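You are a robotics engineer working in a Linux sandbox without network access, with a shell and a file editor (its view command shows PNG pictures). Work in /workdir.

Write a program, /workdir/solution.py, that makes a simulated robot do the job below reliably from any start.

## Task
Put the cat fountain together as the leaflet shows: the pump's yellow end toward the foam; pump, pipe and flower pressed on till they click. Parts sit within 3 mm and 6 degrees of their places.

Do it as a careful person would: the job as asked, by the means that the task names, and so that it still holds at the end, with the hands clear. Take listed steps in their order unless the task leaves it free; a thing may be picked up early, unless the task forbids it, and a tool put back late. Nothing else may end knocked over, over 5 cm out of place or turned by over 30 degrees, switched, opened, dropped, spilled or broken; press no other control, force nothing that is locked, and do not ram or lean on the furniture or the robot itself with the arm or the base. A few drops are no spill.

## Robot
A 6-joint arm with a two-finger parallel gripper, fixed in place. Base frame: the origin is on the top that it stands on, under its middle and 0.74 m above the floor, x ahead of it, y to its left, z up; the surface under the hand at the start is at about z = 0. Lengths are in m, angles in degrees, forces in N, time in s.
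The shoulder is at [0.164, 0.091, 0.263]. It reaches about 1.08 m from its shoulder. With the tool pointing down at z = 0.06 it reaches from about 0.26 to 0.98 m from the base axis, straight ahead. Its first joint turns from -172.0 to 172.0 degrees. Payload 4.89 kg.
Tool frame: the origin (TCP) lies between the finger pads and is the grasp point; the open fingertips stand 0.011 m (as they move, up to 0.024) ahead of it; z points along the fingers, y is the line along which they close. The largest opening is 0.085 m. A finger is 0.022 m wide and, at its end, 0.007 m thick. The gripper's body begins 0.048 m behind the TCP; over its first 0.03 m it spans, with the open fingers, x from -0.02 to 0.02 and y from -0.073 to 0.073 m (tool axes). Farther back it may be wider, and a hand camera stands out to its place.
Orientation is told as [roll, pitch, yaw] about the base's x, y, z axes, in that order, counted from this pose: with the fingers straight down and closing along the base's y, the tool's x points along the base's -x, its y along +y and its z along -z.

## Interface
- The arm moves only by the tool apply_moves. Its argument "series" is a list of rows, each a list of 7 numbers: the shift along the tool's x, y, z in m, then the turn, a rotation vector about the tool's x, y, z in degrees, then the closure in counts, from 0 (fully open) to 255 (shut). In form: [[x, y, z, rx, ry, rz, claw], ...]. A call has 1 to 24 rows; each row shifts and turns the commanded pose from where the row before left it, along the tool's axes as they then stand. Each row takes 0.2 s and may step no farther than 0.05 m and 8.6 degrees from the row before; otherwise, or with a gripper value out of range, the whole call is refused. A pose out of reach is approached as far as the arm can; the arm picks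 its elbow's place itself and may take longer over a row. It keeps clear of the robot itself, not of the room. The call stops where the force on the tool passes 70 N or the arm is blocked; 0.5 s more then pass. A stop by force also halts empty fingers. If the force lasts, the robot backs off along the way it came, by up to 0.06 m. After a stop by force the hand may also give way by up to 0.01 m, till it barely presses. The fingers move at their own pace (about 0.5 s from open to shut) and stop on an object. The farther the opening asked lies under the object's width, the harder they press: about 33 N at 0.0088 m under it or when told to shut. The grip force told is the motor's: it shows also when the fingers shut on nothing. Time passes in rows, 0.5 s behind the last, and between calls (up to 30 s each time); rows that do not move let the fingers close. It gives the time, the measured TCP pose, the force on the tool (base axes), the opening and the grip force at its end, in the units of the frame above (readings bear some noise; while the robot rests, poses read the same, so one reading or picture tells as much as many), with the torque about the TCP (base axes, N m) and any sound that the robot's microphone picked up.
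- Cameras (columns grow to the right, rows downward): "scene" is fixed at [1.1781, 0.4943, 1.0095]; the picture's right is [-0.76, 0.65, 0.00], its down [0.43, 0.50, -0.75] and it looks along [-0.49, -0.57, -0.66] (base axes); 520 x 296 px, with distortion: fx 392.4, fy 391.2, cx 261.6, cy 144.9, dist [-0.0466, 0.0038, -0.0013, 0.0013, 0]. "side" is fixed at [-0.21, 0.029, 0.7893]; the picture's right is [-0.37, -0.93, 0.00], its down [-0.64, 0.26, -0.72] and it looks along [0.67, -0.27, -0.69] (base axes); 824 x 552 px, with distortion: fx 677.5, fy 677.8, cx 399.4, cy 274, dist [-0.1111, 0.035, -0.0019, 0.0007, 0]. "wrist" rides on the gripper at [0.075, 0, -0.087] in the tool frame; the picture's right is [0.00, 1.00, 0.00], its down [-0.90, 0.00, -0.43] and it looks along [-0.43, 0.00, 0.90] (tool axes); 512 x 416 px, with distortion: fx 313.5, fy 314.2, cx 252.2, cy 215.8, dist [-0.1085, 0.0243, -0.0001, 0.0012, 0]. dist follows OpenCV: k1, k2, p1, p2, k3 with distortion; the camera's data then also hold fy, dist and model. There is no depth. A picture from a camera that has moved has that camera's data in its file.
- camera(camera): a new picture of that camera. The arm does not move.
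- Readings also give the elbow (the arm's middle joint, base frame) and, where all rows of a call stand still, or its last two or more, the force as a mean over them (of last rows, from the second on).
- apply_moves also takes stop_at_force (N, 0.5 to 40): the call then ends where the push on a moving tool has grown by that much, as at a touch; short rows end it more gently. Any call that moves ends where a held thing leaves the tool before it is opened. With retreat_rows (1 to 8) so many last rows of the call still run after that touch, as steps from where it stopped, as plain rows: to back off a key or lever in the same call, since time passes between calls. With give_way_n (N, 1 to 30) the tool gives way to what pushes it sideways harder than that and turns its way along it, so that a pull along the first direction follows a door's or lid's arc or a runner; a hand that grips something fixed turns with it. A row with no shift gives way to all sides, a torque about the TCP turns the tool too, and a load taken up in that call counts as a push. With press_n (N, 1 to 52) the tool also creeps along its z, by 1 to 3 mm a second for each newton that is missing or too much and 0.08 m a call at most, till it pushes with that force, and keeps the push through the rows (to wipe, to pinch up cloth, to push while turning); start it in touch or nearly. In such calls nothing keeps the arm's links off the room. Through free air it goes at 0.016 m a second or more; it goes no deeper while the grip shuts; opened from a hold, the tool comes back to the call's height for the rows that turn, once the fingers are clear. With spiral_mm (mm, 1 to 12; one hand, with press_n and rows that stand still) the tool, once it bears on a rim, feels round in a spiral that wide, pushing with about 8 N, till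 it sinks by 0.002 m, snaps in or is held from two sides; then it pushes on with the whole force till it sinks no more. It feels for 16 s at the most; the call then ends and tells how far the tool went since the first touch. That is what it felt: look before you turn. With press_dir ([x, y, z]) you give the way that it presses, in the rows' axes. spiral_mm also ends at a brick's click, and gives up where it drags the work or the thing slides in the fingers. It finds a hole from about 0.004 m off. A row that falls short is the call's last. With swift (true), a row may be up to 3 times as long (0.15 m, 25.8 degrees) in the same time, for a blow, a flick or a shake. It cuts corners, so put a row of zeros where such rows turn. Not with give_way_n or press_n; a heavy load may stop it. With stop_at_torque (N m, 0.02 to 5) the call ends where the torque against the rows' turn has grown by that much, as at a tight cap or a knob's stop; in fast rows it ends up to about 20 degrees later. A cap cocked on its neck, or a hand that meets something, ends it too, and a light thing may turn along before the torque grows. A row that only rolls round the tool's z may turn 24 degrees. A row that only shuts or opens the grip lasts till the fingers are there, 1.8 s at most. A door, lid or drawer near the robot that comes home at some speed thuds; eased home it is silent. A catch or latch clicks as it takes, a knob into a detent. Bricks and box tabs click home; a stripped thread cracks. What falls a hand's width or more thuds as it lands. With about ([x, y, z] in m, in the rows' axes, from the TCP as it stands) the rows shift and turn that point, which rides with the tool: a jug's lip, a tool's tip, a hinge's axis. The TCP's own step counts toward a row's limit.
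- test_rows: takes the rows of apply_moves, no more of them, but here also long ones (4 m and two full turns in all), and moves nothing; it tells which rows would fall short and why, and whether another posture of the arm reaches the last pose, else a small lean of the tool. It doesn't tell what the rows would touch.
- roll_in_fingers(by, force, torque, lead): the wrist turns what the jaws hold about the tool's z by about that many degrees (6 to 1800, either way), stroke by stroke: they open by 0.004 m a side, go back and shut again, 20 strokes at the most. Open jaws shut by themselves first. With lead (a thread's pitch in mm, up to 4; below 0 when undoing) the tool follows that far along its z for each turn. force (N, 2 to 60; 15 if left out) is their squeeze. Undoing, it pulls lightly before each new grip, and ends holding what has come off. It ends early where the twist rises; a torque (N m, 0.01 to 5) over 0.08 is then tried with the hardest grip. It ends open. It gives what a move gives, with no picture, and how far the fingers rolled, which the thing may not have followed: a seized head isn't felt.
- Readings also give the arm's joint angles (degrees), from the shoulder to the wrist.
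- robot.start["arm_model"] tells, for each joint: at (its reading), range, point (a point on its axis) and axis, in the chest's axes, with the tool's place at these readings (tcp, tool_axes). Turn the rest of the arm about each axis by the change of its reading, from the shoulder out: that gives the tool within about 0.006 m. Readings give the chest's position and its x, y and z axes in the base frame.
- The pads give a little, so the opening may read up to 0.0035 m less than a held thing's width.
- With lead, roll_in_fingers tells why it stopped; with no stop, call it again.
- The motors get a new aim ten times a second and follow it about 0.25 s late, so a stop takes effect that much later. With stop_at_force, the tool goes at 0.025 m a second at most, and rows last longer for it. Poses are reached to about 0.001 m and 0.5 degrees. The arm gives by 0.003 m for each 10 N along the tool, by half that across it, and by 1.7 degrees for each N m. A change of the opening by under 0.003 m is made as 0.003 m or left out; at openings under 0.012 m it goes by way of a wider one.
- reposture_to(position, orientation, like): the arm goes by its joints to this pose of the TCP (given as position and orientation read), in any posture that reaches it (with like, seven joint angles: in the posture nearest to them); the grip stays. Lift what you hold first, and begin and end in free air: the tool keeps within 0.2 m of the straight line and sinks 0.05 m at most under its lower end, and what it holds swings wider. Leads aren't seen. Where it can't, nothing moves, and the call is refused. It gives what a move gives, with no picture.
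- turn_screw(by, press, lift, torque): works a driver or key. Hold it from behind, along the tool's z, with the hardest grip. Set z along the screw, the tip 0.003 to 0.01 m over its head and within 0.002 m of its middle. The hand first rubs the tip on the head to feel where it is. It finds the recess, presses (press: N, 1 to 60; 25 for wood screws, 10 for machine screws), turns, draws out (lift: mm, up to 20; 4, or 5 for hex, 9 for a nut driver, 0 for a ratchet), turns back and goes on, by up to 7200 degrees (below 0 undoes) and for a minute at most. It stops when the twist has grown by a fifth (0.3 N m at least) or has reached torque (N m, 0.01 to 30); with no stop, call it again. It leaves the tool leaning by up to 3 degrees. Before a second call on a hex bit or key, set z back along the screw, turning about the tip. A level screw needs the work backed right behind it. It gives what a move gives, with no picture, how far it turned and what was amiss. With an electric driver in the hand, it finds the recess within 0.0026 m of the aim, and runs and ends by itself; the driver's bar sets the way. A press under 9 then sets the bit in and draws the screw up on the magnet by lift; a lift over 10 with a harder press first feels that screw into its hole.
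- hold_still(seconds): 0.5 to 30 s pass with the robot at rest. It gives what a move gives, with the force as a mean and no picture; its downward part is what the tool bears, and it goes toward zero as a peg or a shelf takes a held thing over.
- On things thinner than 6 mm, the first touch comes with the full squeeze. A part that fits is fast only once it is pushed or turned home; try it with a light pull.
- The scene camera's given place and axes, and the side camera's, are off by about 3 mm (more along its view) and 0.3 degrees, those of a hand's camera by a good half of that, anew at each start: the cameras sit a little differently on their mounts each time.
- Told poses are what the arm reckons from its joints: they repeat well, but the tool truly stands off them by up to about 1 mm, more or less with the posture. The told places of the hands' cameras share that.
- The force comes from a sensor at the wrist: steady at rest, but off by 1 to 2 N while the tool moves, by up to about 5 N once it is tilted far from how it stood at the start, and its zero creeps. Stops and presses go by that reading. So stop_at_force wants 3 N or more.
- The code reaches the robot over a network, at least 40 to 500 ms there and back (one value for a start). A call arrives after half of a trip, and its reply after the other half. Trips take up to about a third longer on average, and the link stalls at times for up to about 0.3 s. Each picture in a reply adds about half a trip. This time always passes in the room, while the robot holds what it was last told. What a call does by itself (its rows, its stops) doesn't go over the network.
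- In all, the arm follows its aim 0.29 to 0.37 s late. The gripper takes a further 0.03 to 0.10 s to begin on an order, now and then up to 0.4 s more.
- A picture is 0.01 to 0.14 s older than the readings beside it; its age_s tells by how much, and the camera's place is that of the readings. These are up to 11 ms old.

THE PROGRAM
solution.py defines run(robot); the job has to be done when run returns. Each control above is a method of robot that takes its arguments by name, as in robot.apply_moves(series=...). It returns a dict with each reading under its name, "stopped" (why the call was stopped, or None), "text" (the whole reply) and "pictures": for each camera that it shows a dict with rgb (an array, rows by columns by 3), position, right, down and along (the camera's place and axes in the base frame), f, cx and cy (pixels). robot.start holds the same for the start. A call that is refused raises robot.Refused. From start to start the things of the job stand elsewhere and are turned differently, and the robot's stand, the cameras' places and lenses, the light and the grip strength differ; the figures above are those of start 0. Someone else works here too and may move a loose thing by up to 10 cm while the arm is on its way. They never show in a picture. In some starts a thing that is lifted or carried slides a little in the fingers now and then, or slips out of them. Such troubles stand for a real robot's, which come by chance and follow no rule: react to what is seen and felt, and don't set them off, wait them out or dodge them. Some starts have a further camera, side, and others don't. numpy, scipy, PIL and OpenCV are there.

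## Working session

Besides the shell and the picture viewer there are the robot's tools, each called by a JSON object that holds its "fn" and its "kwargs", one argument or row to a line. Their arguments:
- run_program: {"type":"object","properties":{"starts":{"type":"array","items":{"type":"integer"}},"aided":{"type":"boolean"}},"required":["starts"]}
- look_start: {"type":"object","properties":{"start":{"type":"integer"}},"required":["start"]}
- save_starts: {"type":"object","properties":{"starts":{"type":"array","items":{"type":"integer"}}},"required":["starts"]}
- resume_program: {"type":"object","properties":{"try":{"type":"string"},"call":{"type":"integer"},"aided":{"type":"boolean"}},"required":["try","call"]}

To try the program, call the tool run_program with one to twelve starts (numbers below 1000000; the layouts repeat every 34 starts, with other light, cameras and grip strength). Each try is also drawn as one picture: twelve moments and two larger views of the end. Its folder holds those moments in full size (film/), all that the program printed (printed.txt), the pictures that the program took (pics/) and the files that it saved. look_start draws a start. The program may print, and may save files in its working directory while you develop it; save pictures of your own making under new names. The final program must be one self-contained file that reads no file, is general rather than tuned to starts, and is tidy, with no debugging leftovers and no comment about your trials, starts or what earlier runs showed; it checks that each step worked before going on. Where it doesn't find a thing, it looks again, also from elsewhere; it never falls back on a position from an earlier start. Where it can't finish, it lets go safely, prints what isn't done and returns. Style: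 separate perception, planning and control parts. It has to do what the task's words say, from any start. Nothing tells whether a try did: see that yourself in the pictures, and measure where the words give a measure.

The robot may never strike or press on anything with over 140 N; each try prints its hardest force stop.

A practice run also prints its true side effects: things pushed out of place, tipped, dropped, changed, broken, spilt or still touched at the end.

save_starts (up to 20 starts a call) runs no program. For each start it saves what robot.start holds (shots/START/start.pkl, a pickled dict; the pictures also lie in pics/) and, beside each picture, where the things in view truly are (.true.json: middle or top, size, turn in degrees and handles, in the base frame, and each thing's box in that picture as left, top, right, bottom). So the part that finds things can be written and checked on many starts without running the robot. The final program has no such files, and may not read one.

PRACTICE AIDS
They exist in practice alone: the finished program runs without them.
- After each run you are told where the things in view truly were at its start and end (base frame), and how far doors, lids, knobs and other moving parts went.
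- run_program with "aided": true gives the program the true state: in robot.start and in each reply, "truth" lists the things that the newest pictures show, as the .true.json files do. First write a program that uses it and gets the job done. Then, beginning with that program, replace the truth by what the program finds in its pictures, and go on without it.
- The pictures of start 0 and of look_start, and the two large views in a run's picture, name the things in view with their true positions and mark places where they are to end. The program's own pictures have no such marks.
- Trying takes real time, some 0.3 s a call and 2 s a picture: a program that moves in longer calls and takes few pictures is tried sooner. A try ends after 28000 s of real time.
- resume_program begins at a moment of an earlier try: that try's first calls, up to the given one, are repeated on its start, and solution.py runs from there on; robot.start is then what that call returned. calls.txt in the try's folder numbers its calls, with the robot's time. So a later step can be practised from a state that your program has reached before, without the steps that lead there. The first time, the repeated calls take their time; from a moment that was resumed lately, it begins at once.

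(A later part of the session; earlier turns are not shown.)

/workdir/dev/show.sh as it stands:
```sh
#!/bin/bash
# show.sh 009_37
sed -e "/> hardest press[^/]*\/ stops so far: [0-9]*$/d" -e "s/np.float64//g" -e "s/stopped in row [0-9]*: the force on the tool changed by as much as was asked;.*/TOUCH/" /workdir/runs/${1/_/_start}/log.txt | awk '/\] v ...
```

{"fn": "run_program", "kwargs": {
  "starts": [61,62,63,64,65,66,67,68,69,70,71,72],
  "aided": true
}}

```text
start 61: the program ran to its end; ended at 679 s after 379 calls; force stops 0; side effects: none; picture: runs/023_start61/film.png
truly, at the start (base frame, m): fountain bowl middle [0.129, -0.437, 0.035], turned -169.0 degrees; foam strainer middle [0.303, -0.205, 0.014], turned -174.0 degrees; filter holder middle [0.123, -0.677, 0.015], turned -176.0 degrees; carbon filter middle [0.352, -0.538, 0.008], turned 96.0 degrees; carbon filter middle [0.3, -0.907, 0.008], turned 40.0 degrees; drinking dish middle [0.525, -0.157, 0.017], turned -176.0 degrees; fountain pump middle [0.448, -0.318, 0.02], turned -92.0 degrees; riser pipe middle [0.369, -0.74, 0.011], turned -46.0 degrees; flower spout middle [0.461, -0.711, 0.014], turned 93.0 degrees
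truly, at the end (base frame, m): fountain bowl middle [0.129, -0.437, 0.035], turned -169.0 degrees; foam strainer middle [0.09, -0.445, 0.02], turned -168.0 degrees; filter holder middle [0.123, -0.677, 0.015], turned -176.0 degrees; carbon filter middle [0.352, -0.538, 0.008], turned 96.0 degrees; carbon filter middle [0.3, -0.907, 0.008], turned 40.0 degrees; drinking dish middle [0.525, -0.157, 0.017], turned -176.0 degrees; fountain pump middle [0.129, -0.437, 0.026], turned -169.0 degrees; riser pipe middle [0.432, -0.408, 0.01], turned 86.0 degrees; flower spout middle [0.461, -0.711, 0.014], turned 93.0 degrees
pipe: the part has not met its seat
then: the arm stopped on its way (None)
pipe: the part has not met its seat
then: the arm stopped on its way (None)
pipe: the part has not met its seat
then: the arm stopped on its way (None)
pipe: the part has not met its seat
then: the arm stopped on its way (None)
pipe: the part has not met its seat
then: the arm stopped on its way (None)
pipe: the part has not met its seat
then: the arm stopped on its way (None)
pipe: the part has not met its seat
then: the arm stopped on its way (None)
pipe: the part has not met its seat
then: the arm stopped on its way (None)
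pipe: the part has not met its seat
then: the arm stopped on its way (None)
pipe: the part has not met its seat
then: the arm stopped on its way (None)
Stopped: gave up on the pipe
Not done: pipe, filter holder, first filter, second filter, dish, flower

start 62: the program ran to its end; ended at 449 s after 265 calls; force stops 0; side effects: none; picture: runs/023_start62/film.png
truly, at the start (base frame, m): fountain bowl middle [0.565, -0.218, 0.035], turned 93.0 degrees; foam strainer middle [0.956, -0.46, 0.014], turned 71.0 degrees; filter holder middle [0.294, -0.272, 0.015], turned -156.0 degrees; carbon filter middle [0.516, -0.414, 0.008], turned -140.0 degrees; carbon filter middle [0.26, -0.474, 0.008], turned 65.0 degrees; drinking dish middle [0.808, -0.387, 0.017], turned 80.0 degrees; fountain pump middle [0.717, -0.149, 0.02], turned -6.0 degrees; riser pipe middle [0.108, -0.321, 0.038], turned 153.0 degrees; flower spout middle [0.106, -0.395, 0.014], turned -119.0 degrees; leaflet middle [0.494, -0.636, 0.133], turned -179.0 degrees
truly, at the end (base frame, m): fountain bowl middle [0.565, -0.218, 0.035], turned 93.0 degrees; filter holder middle [0.566, -0.217, 0.063], turned -87.0 degrees; carbon filter middle [0.563, -0.163, 0.06], turned -87.0 degrees; carbon filter middle [0.568, -0.272, 0.06], turned 93.0 degrees; drinking dish middle [0.565, -0.218, 0.081], turned 93.0 degrees; fountain pump middle [0.565, -0.218, 0.026], turned 93.0 degrees; riser pipe middle [0.565, -0.218, 0.076], turned -146.0 degrees; flower spout middle [0.565, -0.218, 0.118], turned -87.0 degrees
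first filter: the arm stopped on its way (stopped in row 7: the held thing left the tool; the commanded pose is now the measured one)
then: the part has left the fingers
second filter: the arm stopped on its way (stopped in row 7: the held thing left the tool; the commanded pose is now the measured one)
then: the part has left the fingers
The fountain is put together.

start 63: the program ran to its end; ended at 334 s after 208 calls; force stops 0; side effects: none; picture: runs/023_start63/film.png
truly, at the start (base frame, m): fountain bowl middle [0.282, -0.31, 0.035], turned -93.0 degrees; foam strainer middle [0.591, 0.042, 0.014], turned 89.0 degrees; filter holder middle [0.198, -0.563, 0.015], turned -68.0 degrees; carbon filter middle [0.457, -0.381, 0.008], turned -105.0 degrees; carbon filter middle [0.408, -0.611, 0.008], turned 43.0 degrees; drinking dish middle [0.312, -0.058, 0.017], turned 147.0 degrees; fountain pump middle [0.577, -0.018, 0.02], turned 9.0 degrees; riser pipe middle [0.216, -0.711, 0.038], turned -66.0 degrees; flower spout middle [0.444, -0.492, 0.014], turned 98.0 degrees; leaflet middle [0.654, -0.317, 0.133], turned -81.0 degrees; ribbed drying mat middle [0.42, 0.23, 0.003], turned -89.0 degrees
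truly, at the end (base frame, m): fountain bowl middle [0.282, -0.309, 0.035], turned -94.0 degrees; foam strainer middle [0.28, -0.348, 0.02], turned 86.0 degrees; filter holder middle [0.282, -0.309, 0.063], turned -94.0 degrees; carbon filter middle [0.279, -0.364, 0.06], turned -93.0 degrees; carbon filter middle [0.286, -0.254, 0.06], turned 87.0 degrees; drinking dish middle [0.281, -0.309, 0.081], turned 86.0 degrees; fountain pump middle [0.282, -0.309, 0.026], turned -93.0 degrees; riser pipe middle [0.282, -0.309, 0.076], turned -57.0 degrees; flower spout middle [0.282, -0.309, 0.118], turned 87.0 degrees; leaflet middle [0.654, -0.317, 0.133], turned -81.0 degrees
The fountain is put together.

start 64: the program ran to its end; ended at 429 s after 241 calls; force stops 0; side effects: none; picture: runs/023_start64/film.png
truly, at the start (base frame, m): fountain bowl middle [0.554, -0.161, 0.035], turned 171.0 degrees; foam strainer middle [0.883, -0.556, 0.014], turned 138.0 degrees; filter holder middle [0.213, -0.294, 0.015], turned 171.0 degrees; carbon filter middle [0.363, -0.461, 0.008], turned 160.0 degrees; carbon filter middle [0.2, -0.421, 0.008], turned 90.0 degrees; drinking dish middle [0.739, -0.424, 0.017], turned -86.0 degrees; fountain pump middle [0.886, -0.453, 0.02], turned -129.0 degrees; riser pipe middle [0.376, -0.121, 0.011], turned -164.0 degrees; flower spout middle [0.234, -0.515, 0.014], turned 107.0 degrees; long oak board middle [-0.07, -0.42, 0.008], turned 179.0 degrees
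truly, at the end (base frame, m): fountain bowl middle [0.554, -0.161, 0.035], turned 171.0 degrees; foam strainer middle [0.514, -0.156, 0.02], turned 171.0 degrees; filter holder middle [0.554, -0.162, 0.063], turned 171.0 degrees; carbon filter middle [0.5, -0.153, 0.06], turned 171.0 degrees; carbon filter middle [0.609, -0.17, 0.06], turned 171.0 degrees; drinking dish middle [0.554, -0.161, 0.081], turned 171.0 degrees; fountain pump middle [0.554, -0.161, 0.026], turned 171.0 degrees; riser pipe middle [0.554, -0.161, 0.076], turned 89.0 degrees; flower spout middle [0.554, -0.161, 0.118], turned 171.0 degrees
pump: the part has been moved
The fountain is put together.

start 65: the program ran to its end; ended at 448 s after 220 calls; force stops 0; side effects: none; picture: runs/023_start65/film.png
truly, at the start (base frame, m): fountain bowl middle [0.484, 0.226, 0.035], turned -143.0 degrees; foam strainer middle [0.662, 0.015, 0.014], turned 69.0 degrees; filter holder middle [0.346, -0.001, 0.015], turned 113.0 degrees; carbon filter middle [0.581, -0.024, 0.008], turned -149.0 degrees; carbon filter middle [0.496, -0.119, 0.008], turned -112.0 degrees; drinking dish middle [0.723, 0.379, 0.017], turned -19.0 degrees; fountain pump middle [0.619, 0.059, 0.02], turned -54.0 degrees; riser pipe middle [0.204, -0.118, 0.011], turned 25.0 degrees; flower spout middle [0.297, -0.231, 0.014], turned 133.0 degrees; leaflet middle [0.804, -0.092, 0.133], turned -138.0 degrees
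truly, at the end (base frame, m): fountain bowl middle [0.484, 0.226, 0.035], turned -143.0 degrees; foam strainer middle [0.452, 0.201, 0.02], turned 37.0 degrees; filter holder middle [0.484, 0.225, 0.063], turned 37.0 degrees; carbon filter middle [0.44, 0.192, 0.06], turned -143.0 degrees; carbon filter middle [0.528, 0.258, 0.06], turned -143.0 degrees; drinking dish middle [0.485, 0.226, 0.081], turned 37.0 degrees; fountain pump middle [0.484, 0.226, 0.026], turned -143.0 degrees; riser pipe middle [0.484, 0.226, 0.076], turned -146.0 degrees; flower spout middle [0.484, 0.226, 0.118], turned -143.0 degrees
The fountain is put together.

start 66: the program ran to its end; ended at 424 s after 209 calls; force stops 0; side effects: none; picture: runs/023_start66/film.png
truly, at the start (base frame, m): fountain bowl middle [0.248, -0.45, 0.035], turned 14.0 degrees; foam strainer middle [0.459, -0.356, 0.014], turned -102.0 degrees; filter holder middle [0.102, -0.682, 0.015], turned 138.0 degrees; carbon filter middle [0.417, -0.592, 0.008], turned -91.0 degrees; carbon filter middle [0.364, -0.681, 0.008], turned -45.0 degrees; drinking dish middle [0.26, -0.181, 0.017], turned -90.0 degrees; fountain pump middle [0.449, -0.491, 0.02], turned 1.0 degrees; riser pipe middle [0.31, -0.783, 0.011], turned -13.0 degrees; flower spout middle [0.399, -0.852, 0.014], turned 82.0 degrees; leaflet middle [0.647, -0.447, 0.133], turned -93.0 degrees; ribbed drying mat middle [0.42, 0.03, 0.003], turned -89.0 degrees
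truly, at the end (base frame, m): fountain bowl middle [0.248, -0.45, 0.035], turned 14.0 degrees; foam strainer middle [0.287, -0.44, 0.02], turned -166.0 degrees; filter holder middle [0.248, -0.451, 0.063], turned -166.0 degrees; carbon filter middle [0.301, -0.437, 0.06], turned -166.0 degrees; carbon filter middle [0.195, -0.464, 0.06], turned 14.0 degrees; drinking dish middle [0.248, -0.451, 0.081], turned -166.0 degrees; fountain pump middle [0.248, -0.45, 0.026], turned 14.0 degrees; riser pipe middle [0.248, -0.45, 0.076], turned -136.0 degrees; flower spout middle [0.248, -0.45, 0.118], turned 75.0 degrees
The fountain is put together.

start 67: the program ran to its end; ended at 486 s after 245 calls; force stops 0; side effects: none; picture: runs/023_start67/film.png
truly, at the start (base frame, m): fountain bowl middle [0.553, -0.234, 0.035], turned -105.0 degrees; foam strainer middle [0.736, -0.156, 0.014], turned -92.0 degrees; filter holder middle [0.27, -0.212, 0.015], turned 162.0 degrees; carbon filter middle [0.318, -0.419, 0.008], turned 124.0 degrees; carbon filter middle [0.439, -0.483, 0.008], turned 153.0 degrees; drinking dish middle [0.799, -0.437, 0.017], turned 0.0 degrees; fountain pump middle [0.568, -0.41, 0.02], turned 150.0 degrees; riser pipe middle [0.133, -0.35, 0.011], turned 179.0 degrees; flower spout middle [0.137, -0.539, 0.014], turned 161.0 degrees; leaflet middle [0.467, -0.669, 0.133], turned -179.0 degrees
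truly, at the end (base frame, m): fountain bowl middle [0.609, -0.281, 0.035], turned -104.0 degrees; foam strainer middle [0.599, -0.32, 0.02], turned -104.0 degrees; filter holder middle [0.609, -0.281, 0.063], turned -104.0 degrees; carbon filter middle [0.623, -0.228, 0.06], turned -104.0 degrees; carbon filter middle [0.596, -0.335, 0.06], turned -104.0 degrees; drinking dish middle [0.609, -0.281, 0.081], turned 76.0 degrees; fountain pump middle [0.609, -0.281, 0.026], turned -104.0 degrees; riser pipe middle [0.609, -0.281, 0.076], turned 158.0 degrees; flower spout middle [0.609, -0.281, 0.118], turned -164.0 degrees; leaflet middle [0.467, -0.669, 0.133], turned -179.0 degrees
bowl: the bowl is not where it seemed to be
The fountain is put together.

start 68: the program ran to its end; ended at 782 s after 292 calls; force stops 0; side effects: none; picture: runs/023_start68/film.png
truly, at the start (base frame, m): fountain bowl middle [0.598, -0.195, 0.035], turned -23.0 degrees; foam strainer middle [0.566, -0.484, 0.014], turned 164.0 degrees; filter holder middle [0.344, -0.193, 0.015], turned 66.0 degrees; carbon filter middle [0.44, -0.413, 0.008], turned 12.0 degrees; carbon filter middle [0.319, -0.41, 0.008], turned -5.0 degrees; drinking dish middle [0.76, -0.412, 0.017], turned 168.0 degrees; fountain pump middle [0.837, -0.198, 0.02], turned 106.0 degrees; riser pipe middle [0.126, -0.236, 0.011], turned -27.0 degrees; flower spout middle [0.204, -0.45, 0.014], turned -48.0 degrees
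truly, at the end (base frame, m): fountain bowl middle [0.599, -0.195, 0.035], turned -23.0 degrees; foam strainer middle [0.636, -0.21, 0.02], turned 157.0 degrees; filter holder middle [0.599, -0.195, 0.063], turned 158.0 degrees; carbon filter middle [0.65, -0.216, 0.06], turned -22.0 degrees; carbon filter middle [0.549, -0.174, 0.06], turned -23.0 degrees; drinking dish middle [0.599, -0.195, 0.081], turned 157.0 degrees; fountain pump middle [0.599, -0.195, 0.026], turned -23.0 degrees; riser pipe middle [0.599, -0.195, 0.076], turned 172.0 degrees; flower spout middle [0.599, -0.195, 0.118], turned 38.0 degrees
The fountain is put together.

start 69: the program ran to its end; ended at 455 s after 218 calls; force stops 0; side effects: none; picture: runs/023_start69/film.png
truly, at the start (base frame, m): fountain bowl middle [0.437, -0.507, 0.035], turned 178.0 degrees; foam strainer middle [0.413, -0.164, 0.014], turned -80.0 degrees; filter holder middle [0.101, -0.661, 0.015], turned -91.0 degrees; carbon filter middle [0.534, -0.888, 0.008], turned -140.0 degrees; carbon filter middle [0.353, -0.677, 0.008], turned -141.0 degrees; drinking dish middle [0.238, -0.309, 0.017], turned -170.0 degrees; fountain pump middle [0.408, -0.349, 0.02], turned 42.0 degrees; riser pipe middle [0.281, -0.882, 0.011], turned 133.0 degrees; flower spout middle [0.247, -0.782, 0.014], turned -85.0 degrees
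truly, at the end (base frame, m): fountain bowl middle [0.437, -0.507, 0.035], turned 178.0 degrees; foam strainer middle [0.397, -0.506, 0.02], turned -2.0 degrees; filter holder middle [0.438, -0.508, 0.063], turned -2.0 degrees; carbon filter middle [0.493, -0.51, 0.06], turned 179.0 degrees; carbon filter middle [0.384, -0.506, 0.06], turned 178.0 degrees; drinking dish middle [0.437, -0.507, 0.081], turned 178.0 degrees; fountain pump middle [0.437, -0.507, 0.026], turned 178.0 degrees; riser pipe middle [0.437, -0.507, 0.076], turned 58.0 degrees; flower spout middle [0.437, -0.507, 0.118], turned -62.0 degrees; leaflet middle [0.662, -0.535, 0.133], turned -91.0 degrees
second filter: the part has been moved
second filter: there is no way to take the part there
The fountain is put together.

start 70: the program ran to its end; ended at 394 s after 204 calls; force stops 0; side effects: none; picture: runs/023_start70/film.png
truly, at the start (base frame, m): fountain bowl middle [0.36, -0.399, 0.035], turned 10.0 degrees; foam strainer middle [0.45, -0.007, 0.014], turned 66.0 degrees; filter holder middle [0.152, -0.649, 0.015], turned 46.0 degrees; carbon filter middle [0.32, -0.602, 0.008], turned -172.0 degrees; carbon filter middle [0.497, -0.63, 0.008], turned 4.0 degrees; drinking dish middle [0.418, -0.169, 0.017], turned 163.0 degrees; fountain pump middle [0.161, -0.327, 0.02], turned -63.0 degrees; riser pipe middle [0.351, -0.728, 0.011], turned 25.0 degrees; flower spout middle [0.458, -0.758, 0.014], turned 130.0 degrees
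truly, at the end (base frame, m): fountain bowl middle [0.36, -0.399, 0.035], turned 10.0 degrees; foam strainer middle [0.399, -0.392, 0.02], turned 10.0 degrees; filter holder middle [0.36, -0.399, 0.063], turned 10.0 degrees; carbon filter middle [0.414, -0.39, 0.06], turned -170.0 degrees; carbon filter middle [0.306, -0.409, 0.06], turned 10.0 degrees; drinking dish middle [0.36, -0.399, 0.081], turned -171.0 degrees; fountain pump middle [0.36, -0.399, 0.026], turned 10.0 degrees; riser pipe middle [0.36, -0.399, 0.076], turned 176.0 degrees; flower spout middle [0.36, -0.399, 0.118], turned 130.0 degrees; leaflet middle [0.649, -0.503, 0.133], turned -95.0 degrees
The fountain is put together.

start 71: the program ran to its end; ended at 417 s after 225 calls; force stops 0; side effects: none; picture: runs/023_start71/film.png
truly, at the start (base frame, m): fountain bowl middle [0.519, -0.172, 0.035], turned -86.0 degrees; foam strainer middle [0.937, -0.117, 0.014], turned 71.0 degrees; filter holder middle [0.277, -0.268, 0.015], turned 171.0 degrees; carbon filter middle [0.378, -0.43, 0.008], turned 172.0 degrees; carbon filter middle [0.549, -0.396, 0.008], turned 116.0 degrees; drinking dish middle [0.722, -0.39, 0.017], turned 86.0 degrees; fountain pump middle [0.834, -0.216, 0.02], turned -132.0 degrees; riser pipe middle [0.291, -0.082, 0.011], turned 55.0 degrees; flower spout middle [0.229, -0.48, 0.014], turned -79.0 degrees
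truly, at the end (base frame, m): fountain bowl middle [0.519, -0.172, 0.035], turned -86.0 degrees; foam strainer middle [0.522, -0.212, 0.02], turned 94.0 degrees; filter holder middle [0.519, -0.173, 0.063], turned -86.0 degrees; carbon filter middle [0.515, -0.119, 0.06], turned -85.0 degrees; carbon filter middle [0.523, -0.228, 0.06], turned 94.0 degrees; drinking dish middle [0.519, -0.173, 0.081], turned 94.0 degrees; fountain pump middle [0.519, -0.172, 0.026], turned -86.0 degrees; riser pipe middle [0.519, -0.172, 0.076], turned -175.0 degrees; flower spout middle [0.519, -0.172, 0.118], turned -26.0 degrees
The fountain is put together.

start 72: the program ran to its end; ended at 366 s after 202 calls; force stops 0; side effects: none; picture: runs/023_start72/film.png
truly, at the start (base frame, m): fountain bowl middle [0.532, -0.185, 0.035], turned -4.0 degrees; foam strainer middle [0.724, -0.192, 0.014], turned -13.0 degrees; filter holder middle [0.304, -0.272, 0.015], turned -76.0 degrees; carbon filter middle [0.452, -0.514, 0.008], turned 82.0 degrees; carbon filter middle [0.271, -0.457, 0.008], turned -114.0 degrees; drinking dish middle [0.632, -0.385, 0.017], turned 7.0 degrees; fountain pump middle [0.935, -0.352, 0.02], turned -112.0 degrees; riser pipe middle [0.16, -0.265, 0.011], turned -105.0 degrees; flower spout middle [0.161, -0.529, 0.014], turned 104.0 degrees
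truly, at the end (base frame, m): fountain bowl middle [0.532, -0.185, 0.035], turned -4.0 degrees; foam strainer middle [0.572, -0.188, 0.02], turned 176.0 degrees; filter holder middle [0.533, -0.186, 0.063], turned -4.0 degrees; carbon filter middle [0.587, -0.189, 0.06], turned 176.0 degrees; carbon filter middle [0.478, -0.181, 0.06], turned 176.0 degrees; drinking dish middle [0.532, -0.186, 0.081], turned -4.0 degrees; fountain pump middle [0.532, -0.185, 0.026], turned -5.0 degrees; riser pipe middle [0.532, -0.185, 0.076], turned 148.0 degrees; flower spout middle [0.532, -0.185, 0.118], turned 176.0 degrees
The fountain is put together.
```

```bash
cd /workdir/dev; ./show.sh 023_61 | cut -c1-220 | head -150
```

```text
[0] landmarks 0.56 0.69 -0.5,-1.5,1
v1 [8] bowl [0.76, 0.53, 0.53, 0.36] -3.1,-0.5,0
v2 [13] bowl [0.78, 0.58, 0.54, 0.39] -1.0,0.5,-0
v3 [21] bowl [0.39, 0.31, 0.3, 0.23] 2.0,-2.1,0
v4 [24] bowl [0.67, 0.51, 0.43, 0.16] -2.4,-1.5,-0
[24] mount [-1.18 -0.14 -2.01] [-0.35  0.17  0.01] [(0.7706240615070965), (0.574153014393014)] -1.4,-0.8,-0
v5 [29] spot [('pump', 0.58, '-0.0,0.3,-3'), ('pump', 0.27, '-8.4,-38.7,162'), ('pipe', 0.36, '-249.9,60.7,1'), ('pipe', 0.3, '-162.9,99.6,-36'), ('pipe', 0.27, '-238.1,67.1,1'), ('pipe', 0.21, '-194.8,125.5,-133'), ('pi
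[29] missing ['foam', 'filter', 'dish', 'flower'] False
v6 [38] spot [('pipe', 0.42, '-2.8,-0.6,-1'), ('pipe', 0.3, '-1.8,-0.5,-180'), ('pipe', 0.28, '-161.9,94.1,-36'), ('pipe', 0.27, '-190.1,124.3,-135'), ('pipe', 0.23, '-258.4,66.9,1'), ('pipe', 0.17, '21.7,-22.4,1'), ('ho
[38] missing ['foam', 'dish'] True
v7 [50] leaflet [-0.03 -4.72 -0.33] 0.81 19
[50] spot [('pump', 0.58, '-0.0,-0.1,-1'), ('pipe', 0.21, '71.8,538.5,136'), ('pipe', 0.21, '97.5,517.3,49'), ('pipe', 0.21, '152.9,576.4,1'), ('pipe', 0.17, '104.3,436.8,1'), ('foam', 0.68, '0.1,0.2,-1'), ('dish', 0.41,
[50] missing [] False
v8 [60] leaflet [ 9.5  -7.29 -0.55] 0.61 155
[60] spot [('pump', 0.54, '-0.7,0.7,-1'), ('flower', 0.54, '-2.8,-0.8,-7')]
[60] missing [] False
v9 [71] spot [('pipe', 0.37, '0.7,1.3,0'), ('pipe', 0.27, '-191.9,3.6,-125'), ('pipe', 0.26, '0.2,-1.1,169'), ('pipe', 0.17, '-161.5,32.7,132'), ('holder', 0.58, '-0.6,0.4,-0'), ('filter', 0.74, '-0.7,-0.5,-1'), ('dish',
[71] missing [] False
v10 [82] leaflet [-0.73 -0.03 -0.16] 0.62 219
[82] spot [('flower', 0.51, '-2.1,-0.3,-0')]
[82] missing [] False
v11 [92] leaflet [-0.43  0.06 -0.  ] 0.59 319
[92] spot [('pipe', 0.18, '68.5,541.5,140'), ('pipe', 0.17, '69.0,538.9,140'), ('dish', 0.38, '-0.8,-2.0,-0')]
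[92] missing [] False
v12 [100] leaflet [-0.51  0.02 -0.03] 0.6 424
[100] spot [('pump', 0.57, '-0.7,1.0,-0'), ('pipe', 0.23, '145.0,575.0,1'), ('filter', 0.65, '-1.1,0.2,0'), ('filter', 0.32, '16.6,2.1,1'), ('dish', 0.27, '-0.8,-1.1,-0'), ('flower', 0.56, '-2.3,-1.2,-6')]
[100] missing [] False
v13 [109] spot [('pump', 0.22, '24.2,-1.7,-66'), ('pipe', 0.2, '69.2,536.2,140'), ('pipe', 0.18, '69.1,532.2,157'), ('pipe', 0.18, '98.6,511.5,42'), ('foam', 0.6, '-0.8,-0.1,-4'), ('dish', 0.36, '0.2,-2.0,-0')]
[109] missing [] False
[109] PLAN pump True 0.04 0.02 0.0
v14 [119] lying pump 0.5 0.1,0.3,-1 0.1
v15 [121] lying pump 0.5 -0.1,0.4,-1 0.18
[126] gripped 0.04 0.04 41.8
v16 [128] held pump fast [-1.16  0.06  0.07] [ 0.03  0.09 -0.07] [0.69 0.69 0.68 0.68 0.72]
v17 [132] held pump fast [-1.13  0.03  0.05] [ 0.01 -0.28 -0.04] [0.71 0.77 0.72 0.73 0.79]
[132] fountain [-0.6   0.    0.05 -0.14] 0.67 275 -0.8,-0.7,0
v18 [136] held pump fast [-1.   -0.03  0.02] [ 0.04 -0.2  -0.14] [0.59 0.61 0.58 0.58 0.67]
[136] fountain [ 0.11 -0.07  0.06  0.06] 0.49 98 -0.9,-0.6,0
[139]    > TOUCH
[139] touch pump [ 0.25 -0.44  1.08] [-0.04 -0.04 -0.13] [0.  0.8 1.6] True
[140] push [0.4 1.8 7.6] 0.1
[141] push [-0.8  1.5  7.9] 0.1
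[142]    > heard: snap
[142] push [-0.3  4.8 13. ] 1.3
v19 [147] fountain [-0.12 -0.05 -0.05 -0.03] 0.56 536 -0.8,-0.5,0
[147] CHECK pump [ 0.3  -0.39  0.  ] [0.   0.   0.24] 0.72 [ 4.3  -1.47 -0.04] [ -2.1  -11.8    0.09] 0.76 True
[147] PLAN foam True 0.23 10.0 10.0
v20 [154] lying foam 0.8 -0.4,0.1,-0 0.54
v21 [156] lying foam 0.85 -0.1,0.1,0 0.29
[162] gripped 0.03 0.04 14.3
v22 [164] held foam fast [0.76 0.14 0.11] [-0.01 -0.03  0.02] [0.8  0.78 0.8  0.85 0.85]
v23 [168] held foam slid-twist [0.51 0.25 0.08] [-0.02  0.09  0.72] [0.75 0.81 0.82 0.82 0.83]
[170] fountain [ 0.28 -0.28 -0.09 -0.03] 0.75 305 -1.1,-0.3,-0
v24 [172] held foam fast [0.24 0.09 0.02] [ 0.    0.02 -0.01] [0.8  0.8  0.81 0.81 0.81]
[172] fountain [-0.29 -0.04  0.02 -0.02] 0.65 198 -0.9,-0.2,-0
[177]    > TOUCH
[177] touch foam [-0.13 -0.37  0.07] [0.11 0.19 0.23] [0.1 0.5 0.3] True
v25 [181] fountain [ 0.11  0.27 -0.09  0.12] 0.66 501 -0.9,-0.5,-0
[181] CHECK foam [-0.03 -0.24  0.  ] [0.   0.   0.49] 0.74 [ 7.56 -0.42  1.4 ] [ -0.02 -26.95   0.25] 0.79 False
[181] PLAN pipe False 0.04 0.01 0.0
v26 [190] lying pipe 0.53 -1.0,0.4,-0 1.68
v27 [193] lying pipe 0.6 -1.1,0.4,-0 0.15
[198] gripped 0.02 0.02 42.2
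v28 [200] held pipe fast [-0.54  0.12  0.11] [ 0.   -0.38  0.24] [0.57 0.59 0.57 0.6  0.62]
v29 [204] held pipe fast [-0.5   0.14  0.08] [-0.   -0.34  0.11] [0.51 0.52 0.5  0.52 0.54]
[207]    > TOUCH
[210] PLAN pipe True 2.9 40.0 52.6
v30 [212] lying pipe 0.58 -0.1,-0.9,-85 3.55
v31 [215] lying pipe 0.58 -0.1,-0.5,-85 0.22
[220] gripped 0.02 0.02 42.3
v32 [222] held pipe fast [ 0.27  0.07 -0.  ] [-0.   -0.07  0.04] [0.61 0.62 0.61 0.62 0.64]
v33 [230] held pipe fast [-0.43  0.    0.1 ] [ 0.01 -0.07 -0.  ] [0.56 0.56 0.55 0.56 0.56]
[230] fountain [-0.23 -0.38 -0.03 -0.35] 0.57 437 -0.8,-0.1,-0
v34 [233] held pipe fast [-0.3  -0.06  0.08] [0.01 0.01 0.01] [0.6 0.6 0.6 0.6 0.6]
[233] fountain [ 0.29  0.21  0.24 -0.04] 0.54 362 -1.0,-0.4,0
[237] touch pipe [-0.    0.14  7.72] [-0.07  0.11 -0.25] [ 0.   0.3 -2.6] False
pipe: the part has not met its seat
v35 [237] held pipe fast [-0.28 -0.07  0.09] [ 0.01 -0.    0.01] [0.56 0.55 0.55 0.56 0.56]
then: the arm stopped on its way (None)
v36 [239] held pipe fast [-0.41  0.    0.1 ] [ 0.01 -0.07 -0.  ] [0.55 0.55 0.54 0.55 0.56]
v37 [246] held pipe fast [0.37 0.03 0.02] [-0.   -0.07  0.04] [0.58 0.59 0.58 0.58 0.6 ]
[250]    > TOUCH
v38 [256] fountain [-0.02  0.4  -0.14  0.12] 0.66 557 -0.9,-0.7,-0
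[256] PLAN pipe True 2.9 40.0 52.6
v39 [260] lying pipe 0.61 -0.7,-0.7,-85 1.01
v40 [262] lying pipe 0.57 -0.8,-0.8,-85 0.45
[267] gripped 0.02 0.02 42.0
v41 [269] held pipe fast [ 0.08 -0.02  0.  ] [-0.   -0.06 -0.1 ] [0.61 0.62 0.62 0.62 0.63]
v42 [277] held pipe fast [-0.45 -0.11 -0.02] [ 0.02 -0.11  0.01] [0.55 0.55 0.55 0.55 0.56]
[277] fountain [-0.18 -0.39 -0.06 -0.29] 0.58 434 -0.8,-0.3,-0
v43 [280] held pipe fast [-0.24 -0.19 -0.  ] [ 0.03 -0.01  0.02] [0.57 0.57 0.57 0.57 0.59]
[280] fountain [-0.13 -0.01  0.27 -0.07] 0.56 353 -0.7,-0.3,0
[284] touch pipe [ 0.03 -0.06  6.43] [0.09 0.08 0.21] [ 0.2  0.  -1.9] False
pipe: the part has not met its seat
v44 [284] held pipe fast [-0.32 -0.16  0.01] [ 0.01 -0.02  0.02] [0.56 0.56 0.56 0.56 0.56]
then: the arm stopped on its way (None)
v45 [286] held pipe fast [-0.46 -0.12 -0.01] [ 0.   -0.1   0.01] [0.54 0.54 0.54 0.54 0.54]
v46 [293] held pipe fast [ 0.24 -0.07  0.01] [ 0.   -0.06 -0.05] [0.58 0.58 0.58 0.58 0.6 ]
[297]    > TOUCH
v47 [303] fountain [ 0.5  -0.06 -0.17  0.14] 0.65 544 -1.2,-0.3,-0
[303] PLAN pipe True 2.9 40.0 52.6
v48 [306] lying pipe 0.58 -0.6,-0.5,-84 0.96
v49 [308] lying pipe 0.57 -0.8,-0.3,-84 0.26
[314] gripped 0.02 0.02 42.0
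v50 [316] held pipe fast [ 0.15 -0.08 -0.07] [ 0.    0.03 -0.27] [0.62 0.62 0.62 0.63 0.64]
v51 [323] held pipe fast [-0.27 -0.26 -0.08] [ 0.07 -0.1   0.03] [0.57 0.57 0.57 0.57 0.58]
[323] fountain [-0.73 -0.34 -0.09 -0.4 ] 0.58 438 -0.5,0.1,-0
v52 [326] held pipe fast [-0.14 -0.32 -0.08] [ 0.09 -0.02  0.04] [0.58 0.58 0.57 0.57 0.6 ]
[326] fountain [ 0.34  0.21  0.19 -0.16] 0.56 355 -0.8,-0.1,0
[330] touch pipe [-0.13  0.05  6.08] [ 0.04 -0.13 -0.24] [ 0.4 -0.2 -1.3] False
pipe: the part has not met its seat
v53 [330] held pipe fast [-0.05 -0.28 -0.04] [ 0.06 -0.02  0.04] [0.56 0.56 0.56 0.56 0.57]
then: the arm stopped on its way (None)
v54 [332] held pipe fast [-0.28 -0.24 -0.08] [ 0.06 -0.1   0.03] [0.55 0.56 0.54 0.55 0.56]
v55 [340] held pipe fast [ 0.16 -0.09 -0.07] [ 0.    0.06 -0.18] [0.59 0.6  0.59 0.6  0.6 ]
[343]    > TOUCH
v56 [349] fountain [ 0.24  0.29 -0.14  0.19] 0.67 558 -1.0,-0.5,-0
[349] PLAN pipe True 2.9 39.99 52.6
v57 [353] lying pipe 0.61 -0.8,-0.8,-85 0.15
v58 [355] lying pipe 0.58 -0.6,-0.9,-85 0.22
[360] gripped 0.02 0.02 41.8
v59 [362] held pipe fast [ 0.14  0.07 -0.07] [-0.    0.03  0.07] [0.61 0.61 0.61 0.62 0.63]
v60 [370] held pipe fast [-0.33 -0.05 -0.05] [ 0.01 -0.1   0.  ] [0.57 0.57 0.57 0.57 0.57]
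[370] fountain [-0.14 -0.34 -0.01 -0.36] 0.59 437 -0.9,-0.1,-0
v61 [373] held pipe fast [-0.21 -0.15 -0.06] [ 0.04 -0.03  0.01] [0.59 0.59 0.58 0.59 0.6 ]
[373] fountain [ 0.02  0.22  0.17 -0.05] 0.55 361 -0.9,-0.3,0
[377] touch pipe [-0.03  0.28  7.53] [-0.1  -0.14  0.12] [-0.1  0.3 -1.6] False
pipe: the part has not met its seat
v62 [377] held pipe fast [-0.15 -0.17 -0.02] [ 0.03 -0.02  0.02] [0.55 0.55 0.55 0.55 0.55]
then: the arm stopped on its way (None)
v63 [379] held pipe fast [-0.36 -0.15 -0.03] [ 0.   -0.09  0.01] [0.55 0.55 0.55 0.55 0.55]
v64 [386] held pipe fast [ 0.2  -0.07 -0.08] [ 0.    0.06 -0.08] [0.6  0.6  0.6  0.6  0.61]
[390]    > TOUCH
v65 [396] fountain [ 0.06  0.25 -0.14  0.12] 0.65 555 -0.9,-0.6,-0
[396] PLAN pipe True 2.9 39.99 52.6
v66 [400] lying pipe 0.6 0.1,-0.3,-84 1.11
v67 [402] lying pipe 0.57 -0.0,-0.3,-84 0.18
[407] gripped 0.02 0.02 42.0
v68 [409] held pipe fast [ 0.33 -0.07 -0.03] [ 0.   -0.03 -0.18] [0.61 0.61 0.62 0.62 0.63]
v69 [417] held pipe fast [-0.15 -0.26  0.1 ] [ 0.04 -0.04  0.03] [0.56 0.56 0.56 0.56 0.57]
[417] fountain [-0.31 -0.18 -0.06 -0.26] 0.59 440 -0.7,-0.3,-0
v70 [420] held pipe fast [-0.1  -0.26  0.09] [0.05 0.03 0.03] [0.58 0.58 0.58 0.58 0.6 ]
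[420] fountain [ 0.12 -0.2   0.15 -0.01] 0.57 357 -0.8,-0.2,0
[424] touch pipe [ 0.07 -0.25  7.64] [-0.04 -0.29  0.14] [-0.1 -0.1 -2. ] False
pipe: the part has not met its seat
v71 [424] held pipe fast [-0.15 -0.23  0.13] [0.04 0.02 0.03] [0.55 0.55 0.55 0.55 0.57]
then: the arm stopped on its way (None)
v72 [426] held pipe fast [-0.19 -0.21  0.09] [ 0.04 -0.05  0.02] [0.55 0.55 0.55 0.55 0.56]
v73 [433] held pipe fast [ 0.41 -0.1  -0.03] [ 0.    0.   -0.14] [0.59 0.59 0.59 0.59 0.6 ]
[436]    > TOUCH
```

```bash
cd /workdir/dev; wc -l src/*; cat src/a9_job.py
```

```text
   144 src/a0a_head.py
    38 src/a0b_hand.py
   122 src/a1_shapes.py
   256 src/a2_parts.py
   189 src/a3_fit.py
   136 src/a4a_find.py
   267 src/a4b_eye.py
   168 src/a5_plan.py
   243 src/a6_tasks.py
    83 src/a7_arm.py
   162 src/a8_scout.py
   339 src/a9_job.py
  2147 total
# ======================================================================================
# Control: the job
# ======================================================================================

# Where a part is tried over its seat, one after the other: x, y and yaw.
AROUND = ((0, 1), (0, -1), (1, 0), (-1, 0), (0.7, 0.7), (-0.7, -0.7), (0.7, -0.7), (-0.7, 0.7))
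RINGS = ((0.0, 1, 0.0), (0.0007, 4, 0.0), (0.0008, 4, 0.3), (0.0016, 8, -0.3), (0.0027, 8, 0.0))
TRIALS = [(size * x, size * y, yaw) for size, count, yaw in RINGS for x, y in AROUND[:count]]


class Job:
    """Fetches and fits the parts one after the other, and mends what goes wrong."""

    ATTEMPTS = 10

    def __init__(self, robot):
        self.arm = Arm(robot)
        self.scout = Scout(robot, self.arm)
        self.room = None
        self.done = []
        self.grasp = None      # the tool in the held part's frame, as last known for sure
        self.origin = None     # where the part in work was last on the table
        self.banned = []       # tool poses from which a pick has failed

    def assemble(self):
        self.arm.set_opening(WIDEST, wait=False)
        self.scout.find_room()
        self.room = self.scout.room
        self.persist("bowl", self.scout.measure_bowl)
        self.persist("parts", lambda: self.scout.search(self.room.bowl.pose[:3, 3], 0.5))
        for step in STEPS:
            self.origin, self.banned = self.room.bowl.pose, []
            self.persist(step.name, lambda: self.fit(step))
            if step.kind.knob:
                self.persist(step.name, lambda: self.press_home(step))
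            if step.kind is FLOWER:
                self.persist(step.name, lambda: self.turn_square(step))
            self.done.append(step.name)

    def persist(self, name, action):
        for _ in range(self.ATTEMPTS):
            try:
                return action()
            except Setback as setback:
                print(f"{name}: {setback}")
                self.recover()
        raise Setback(f"gave up on the {name}")

    def fit(self, step):
        """Brings a step's part to its seat, by way of stopovers where that is needed."""
        for _ in range(4):
            if step.name in self.room.seated:
                return
            thing = self.locate(step.kind)
            transfer, direct = plan_transfer(self.room, thing, step, self.banned)
            if transfer is None:
                self.banned, self.room.berth = [], max(0.002, self.room.berth - 0.005)
                self.room.loose.remove(thing)
                raise Setback("there is no way to take the part there")
            log("PLAN", step.name, direct, transfer.cost, tilt(thing.pose @ transfer.hold.tool), tilt(transfer.target @ transfer.hold.tool))  #dev
            self.take(thing, transfer)
            if direct:
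                return self.insert(step, transfer.target)
            self.put_down(transfer.target)
        raise Setback("the part does not come to lie as it should")

    def locate(self, kind):
        """The nearest part of a kind. If none is found, the whole table is looked over afresh."""
        room = self.room
        if kind in room.missing():
            self.scout.search(self.origin[:3, 3], 0.15, kind)
        if kind in room.missing() and kind in room.fallen:
            self.scout.search_perches(kind, self.origin)
        if not any(thing.kind is kind for thing in room.loose):
            room.loose = []
            room.fallen.add(kind)
            self.scout.search(self.origin[:3, 3], 0.5)
        things = [thing for thing in room.loose if thing.kind is kind]
        if not things:
            raise Setback("the part was not found")
        return min(things, key=lambda thing: distance(thing.pose, self.origin))

    # Taking a part

    def take(self, thing, transfer):
        arm, scout, room, hold = self.arm, self.scout, self.room, transfer.hold
        self.origin, rise = thing.pose, rise_from(room, thing)
        arm.set_opening(transfer.opening, wait=False)
        space, pick = scout.space(), thing.pose @ hold.tool
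        back = next((back for back in (0.11, 0.08, 0.06) if space.least_clearance(
            pick @ shift(z=-back), pick @ shift(z=-BACK_OFF)) > 0.002), BACK_OFF)
        self.banned.append(pick)
        scout.travel(pick @ shift(z=-back))
        scout.confirm(thing)
        for _ in range(3):
            arm.move(thing.pose @ hold.tool @ shift(z=-BACK_OFF))
            if scout.confirm(thing):
                break
        self.origin, pick = thing.pose, thing.pose @ hold.tool
        arm.move(pick @ shift(z=0.005 - BACK_OFF))
        if arm.feel(pick, 6.0, 0.005):
            arm.move(pick @ shift(z=-BACK_OFF))
            raise Setback("the fingers met something")
        arm.set_opening(0.62 * hold.width if thing.kind.soft else 0.0)
        log("gripped", arm.opening, hold.width, arm.grip_force)  #dev
        if not self.grips(thing.kind, hold):
            arm.set_opening(transfer.opening)
            arm.move(pick @ shift(z=-BACK_OFF))
            raise Setback("the fingers did not close on the part")
        self.banned.pop()
        room.loose.remove(thing)
        miss = inverse(pick) @ arm.tool
        self.grasp = hold.tool @ shift(miss[0, 3], 0.0, miss[2, 3]) @ turn(Y, rotation_vector(miss)[1])
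        room.held, room.hold, thing.perched = thing, hold._replace(tool=self.grasp), False
        arm.follow(plan_lift(scout.space(), arm.aim, rise))
        self.check_hold()

    def grips(self, kind, hold):
        if kind.soft:
            return self.arm.opening > self.arm.asked_opening() + 0.0008
        return abs(self.arm.opening - hold.width + 0.001) < 0.004

    def check_hold(self):
        """Measures the part in the fingers and gives the picture; it is a setback if the part is gone."""
        room, view = self.room, self.scout.shoot()
        found, slid = measure_held(view, room, view.tool @ inverse(self.grasp))
        if slid or found.score < 0.25:
            self.arm.wait()
        if not self.grips(room.held.kind, room.hold):
            self.origin = room.held.pose
            self.abandon()
            raise Setback("the part has left the fingers")
        if found.score >= 0.25:
            room.held.pose = found.pose
            room.hold = room.hold._replace(tool=inverse(found.pose) @ view.tool)
            swing = turn_between(self.grasp, room.hold.tool)
            self.grasp = room.hold.tool if slid else self.grasp
            if swing > 22:
                raise Setback("the part has swung round in the fingers")
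        return view

    def abandon(self):
        """Gives up the held part. What is still between the fingers is first lowered on to what is beneath it."""
        arm, room = self.arm, self.room
        room.fallen.add(room.held.kind)
        room.held = None
        if arm.opening > arm.asked_opening() + 0.002:
            for _ in range(8):
                if arm.feel(raised(arm.aim, -0.04)):
                    break
            arm.set_opening(arm.opening + 0.012)
        arm.move(plan_retreat(self.scout.space(), arm.aim))

    # Putting it down

    def let_go(self, opening):
        arm, room, thing = self.arm, self.room, self.room.held
        thing.pose = arm.tool @ inverse(room.hold.tool)
        arm.set_opening(opening)
        room.held = None
        return thing

    def put_down(self, place):
        """Leaves the held part on the table, at this place if it can be, else at a free one nearby."""
        arm, room, kind = self.arm, self.room, self.room.held.kind
        place, opening = plan_release(room.hold, resting_sites(room, kind, place))
        if place is None:
            raise Setback("there is no place to put the part down")
        self.scout.travel(lifted(place @ room.hold.tool))
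        self.check_hold()
        arm.move(raised(place, 0.012) @ room.hold.tool)
        arm.feel(raised(place, -0.008) @ room.hold.tool, 4.0, 0.002)
        thing = self.let_go(opening)
        thing.pose = self.origin = place
        room.loose.append(thing)
        arm.move(arm.aim @ shift(z=-BACK_OFF), 0.015)

    def insert(self, step, planned):
        """Carries the held part over its seat, feeds it in, lets go and looks at the result."""
        arm, room, kind = self.arm, self.room, step.kind
        variant = inverse(room.seat(step)) @ planned
        hover = hover_height(kind, planned)
        self.scout.travel(plan_peek(self.scout.space(), kind, raised(planned, hover), room.hold))
        self.check_both(rough=True)
        arm.move(raised(room.seat(step) @ variant, hover) @ room.hold.tool)
        level = kind.entry
        for trial in TRIALS:
            arm.move(raised(room.seat(step) @ variant, level + 0.008) @ room.hold.tool)
            self.check_both()
            seat = room.seat(step) @ variant
            _, opening = plan_release(room.hold, [seat_site(room, step, seat, room.obstacles())])
            if opening is None:
                raise Setback("the part cannot go in as it is held")
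            clicks = arm.clicks
            level = self.feed(kind, seat @ flat_pose(*trial), level + 0.003)
            if level is None:
                break
        else:
            raise Setback("the part does not go in")
        if kind.knob and arm.clicks == clicks and tilt(arm.aim) < 15:
            arm.press_till_click(38.0, 0.004)
        thing = self.let_go(opening)
        thing.clicked = arm.clicks > clicks
        room.loose.append(thing)
        arm.move(arm.aim @ shift(z=-BACK_OFF), 0.015)
        self.inspect(step, thing)

    def check_both(self, rough=False):
        """Measures the held part and the bowl in one picture."""
        if not self.scout.track_fountain(self.check_hold(), rough):
            raise Setback("the bowl has been moved")

    def feed(self, kind, seat, height):
        """Lowers the held part from this height. Gives None if it goes in, else the height at which it catches."""
        arm, hold = self.arm, self.room.hold
        arm.move(raised(seat, height) @ hold.tool)
        for force in kind.pushes:
            touched = arm.feel(raised(seat, -0.006) @ hold.tool, force, 0.001 if kind.soft else 0.002)
            error = inverse(seat) @ arm.tool @ inverse(hold.tool)
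            log("touch", kind.name, error[:3, 3] * 1e3, rotation_vector(error), arm.force, touched)  #dev
            if not touched:
                raise Setback("the part has not met its seat")
            if error[2, 3] < (0.0035 if kind.knob else 0.0024):
                return None
        if not kind.large:
            return kind.entry
        self.check_hold()  # a large part swings in the fingers where its edge catches
        return float(np.clip(error[2, 3], 0.003, kind.entry))

    def inspect(self, step, thing):
        """Looks at a part that was left in the bowl, and records it as seated if it is."""
        arm, room = self.arm, self.room
        if self.scout.space().least_clearance(arm.aim, raised(arm.aim, 0.04)) > 0.002:
            arm.move(raised(arm.aim, 0.04))
        view = self.scout.shoot()
        flat = measure_flat(view, room, thing, nearest_variant(step.kind, room.seat(step), thing.pose))
        askew = measure_askew(view, thing, room.screens(thing))
        room.loose.remove(thing)
        room.seated[step.name], thing.pose = thing, flat.pose
        self.scout.track_fountain(view)
        thing.pose = nearest_variant(step.kind, flat.pose, room.bowl.pose)
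        log("CHECK", step.name, *[x for f in (flat, askew) for e in [inverse(nearest_variant(step.kind, room.bowl.pose @ step.seat, f.pose)) @ f.pose] for x in (e[:3, 3] * 1e3, rotation_vector(e), f.score)], thing.clicked)  #dev
        needed = max(0.25, (0.95 if step.kind.large else 0.7) * askew.score)
        sits = any(found.score > needed and room.is_seat(step, found.pose) for found in (flat, askew))
        if not sits and not thing.clicked:
            del room.seated[step.name]
            thing.pose, thing.perched = askew.pose, True
            room.loose.append(thing)
            raise Setback("the part does not sit right")

    def press_home(self, step):
        """Presses on a part that has not clicked yet with the shut fingertips."""
        arm, thing = self.arm, self.room.seated[step.name]
        if thing.clicked:
            return
        tool = plan_press(self.room, thing)
        if tool is None:
            raise Setback("the fingertips cannot get at the part")
        self.scout.travel(raised(tool, 0.03))
        arm.set_opening(0.0)
        clicks = arm.clicks
        arm.move(raised(tool, 0.008))
        if arm.feel(raised(tool, -0.006)) and arm.clicks == clicks:
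            log("top", (arm.tool[2, 3] - tool[2, 3]) * 1e3)  #dev
            arm.press_till_click(45.0, 0.005)
        thing.clicked = arm.clicks > clicks
        if thing.clicked and step.base:
            thing.pose = nearest_variant(step.kind, self.room.seat(step), thing.pose)
        arm.move(raised(tool, 0.03), 0.01)
        arm.set_opening(0.05, wait=False)
        self.scout.review_fountain()
        if not thing.clicked:
            raise Setback("the part has not clicked")

    def turn_square(self, step):
        """A round joint clicks at any angle, so the part is turned afterwards if it is not square with the bowl."""
        arm, room, thing = self.arm, self.room, self.room.seated[step.name]
        view = self.scout.review_fountain()
        seat = nearest_variant(step.kind, room.seat(step), thing.pose)
        thing.pose = max((measure_flat(view, room, thing, seat @ turn(Z, yaw)) for yaw in (0, -20, 20)),
                         key=lambda found: found.score).pose
        seat = pose(nearest_variant(step.kind, seat, thing.pose)[:3, :3], thing.pose[:3, 3])
        log("SQUARE", rotation_vector(inverse(seat) @ thing.pose)[2], off_truth(FLOWER, thing.pose))  #dev
        if turn_between(seat, thing.pose) < 3:
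            return
        source, target = (Site(step.kind, where, room.obstacles(thing), 0.001) for where in (thing.pose, seat))
        transfer = best_transfer(step.kind.holds, source, [target])
        if transfer is None:
            raise Setback("the fingers cannot get at the part")
        arm.set_opening(transfer.opening, wait=False)
        self.scout.travel(thing.pose @ transfer.hold.tool @ shift(z=-BACK_OFF))
        if not arm.feel(thing.pose @ transfer.hold.tool, 6.0, 0.005):
            arm.set_opening(0.0)
            arm.move(seat @ transfer.hold.tool)
            arm.set_opening(transfer.opening)
        arm.move(arm.aim @ shift(z=-BACK_OFF), 0.015)
        raise Setback("the part sat crooked")

    # After a setback

    def recover(self):
        """Gets the hand empty and clear again."""
        for _ in range(4):
            try:
                if self.room.held:
                    self.check_hold()
                    rise = rise_from(self.room, self.room.held)
                    if rise:
                        self.arm.move(raised(self.arm.aim, rise), 0.01)
                    self.put_down(self.origin)
                    self.scout.review_fountain()
                if self.scout.space().clearance(self.arm.aim) < 0.01:
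                    self.arm.move(plan_retreat(self.scout.space(), self.arm.aim))
                return
            except Setback as setback:
                print(f"then: {setback}")
        raise Setback("the hand could not be freed")

    def finish(self):
        """Lets go of what is still held, low over whatever is beneath it, and draws the hand back."""
        arm = self.arm
        try:
            if self.room and self.room.held:
                self.abandon()
            if self.room and self.scout.space().least_clearance(arm.aim, raised(arm.aim, 0.08)) > 0:
                arm.move(raised(arm.aim, 0.08))
        except Setback as setback:
            print(f"drawing back: {setback}")


def run(robot):
    job = Job(robot)
    try:
        job.assemble()
    except (Setback, robot.Refused) as reason:
        print(f"Stopped: {reason}")
    job.finish()
    undone = [step.name for step in STEPS if step.name not in job.done]
    print("Not done: " + ", ".join(undone) if undone else "The fountain is put together.")
```

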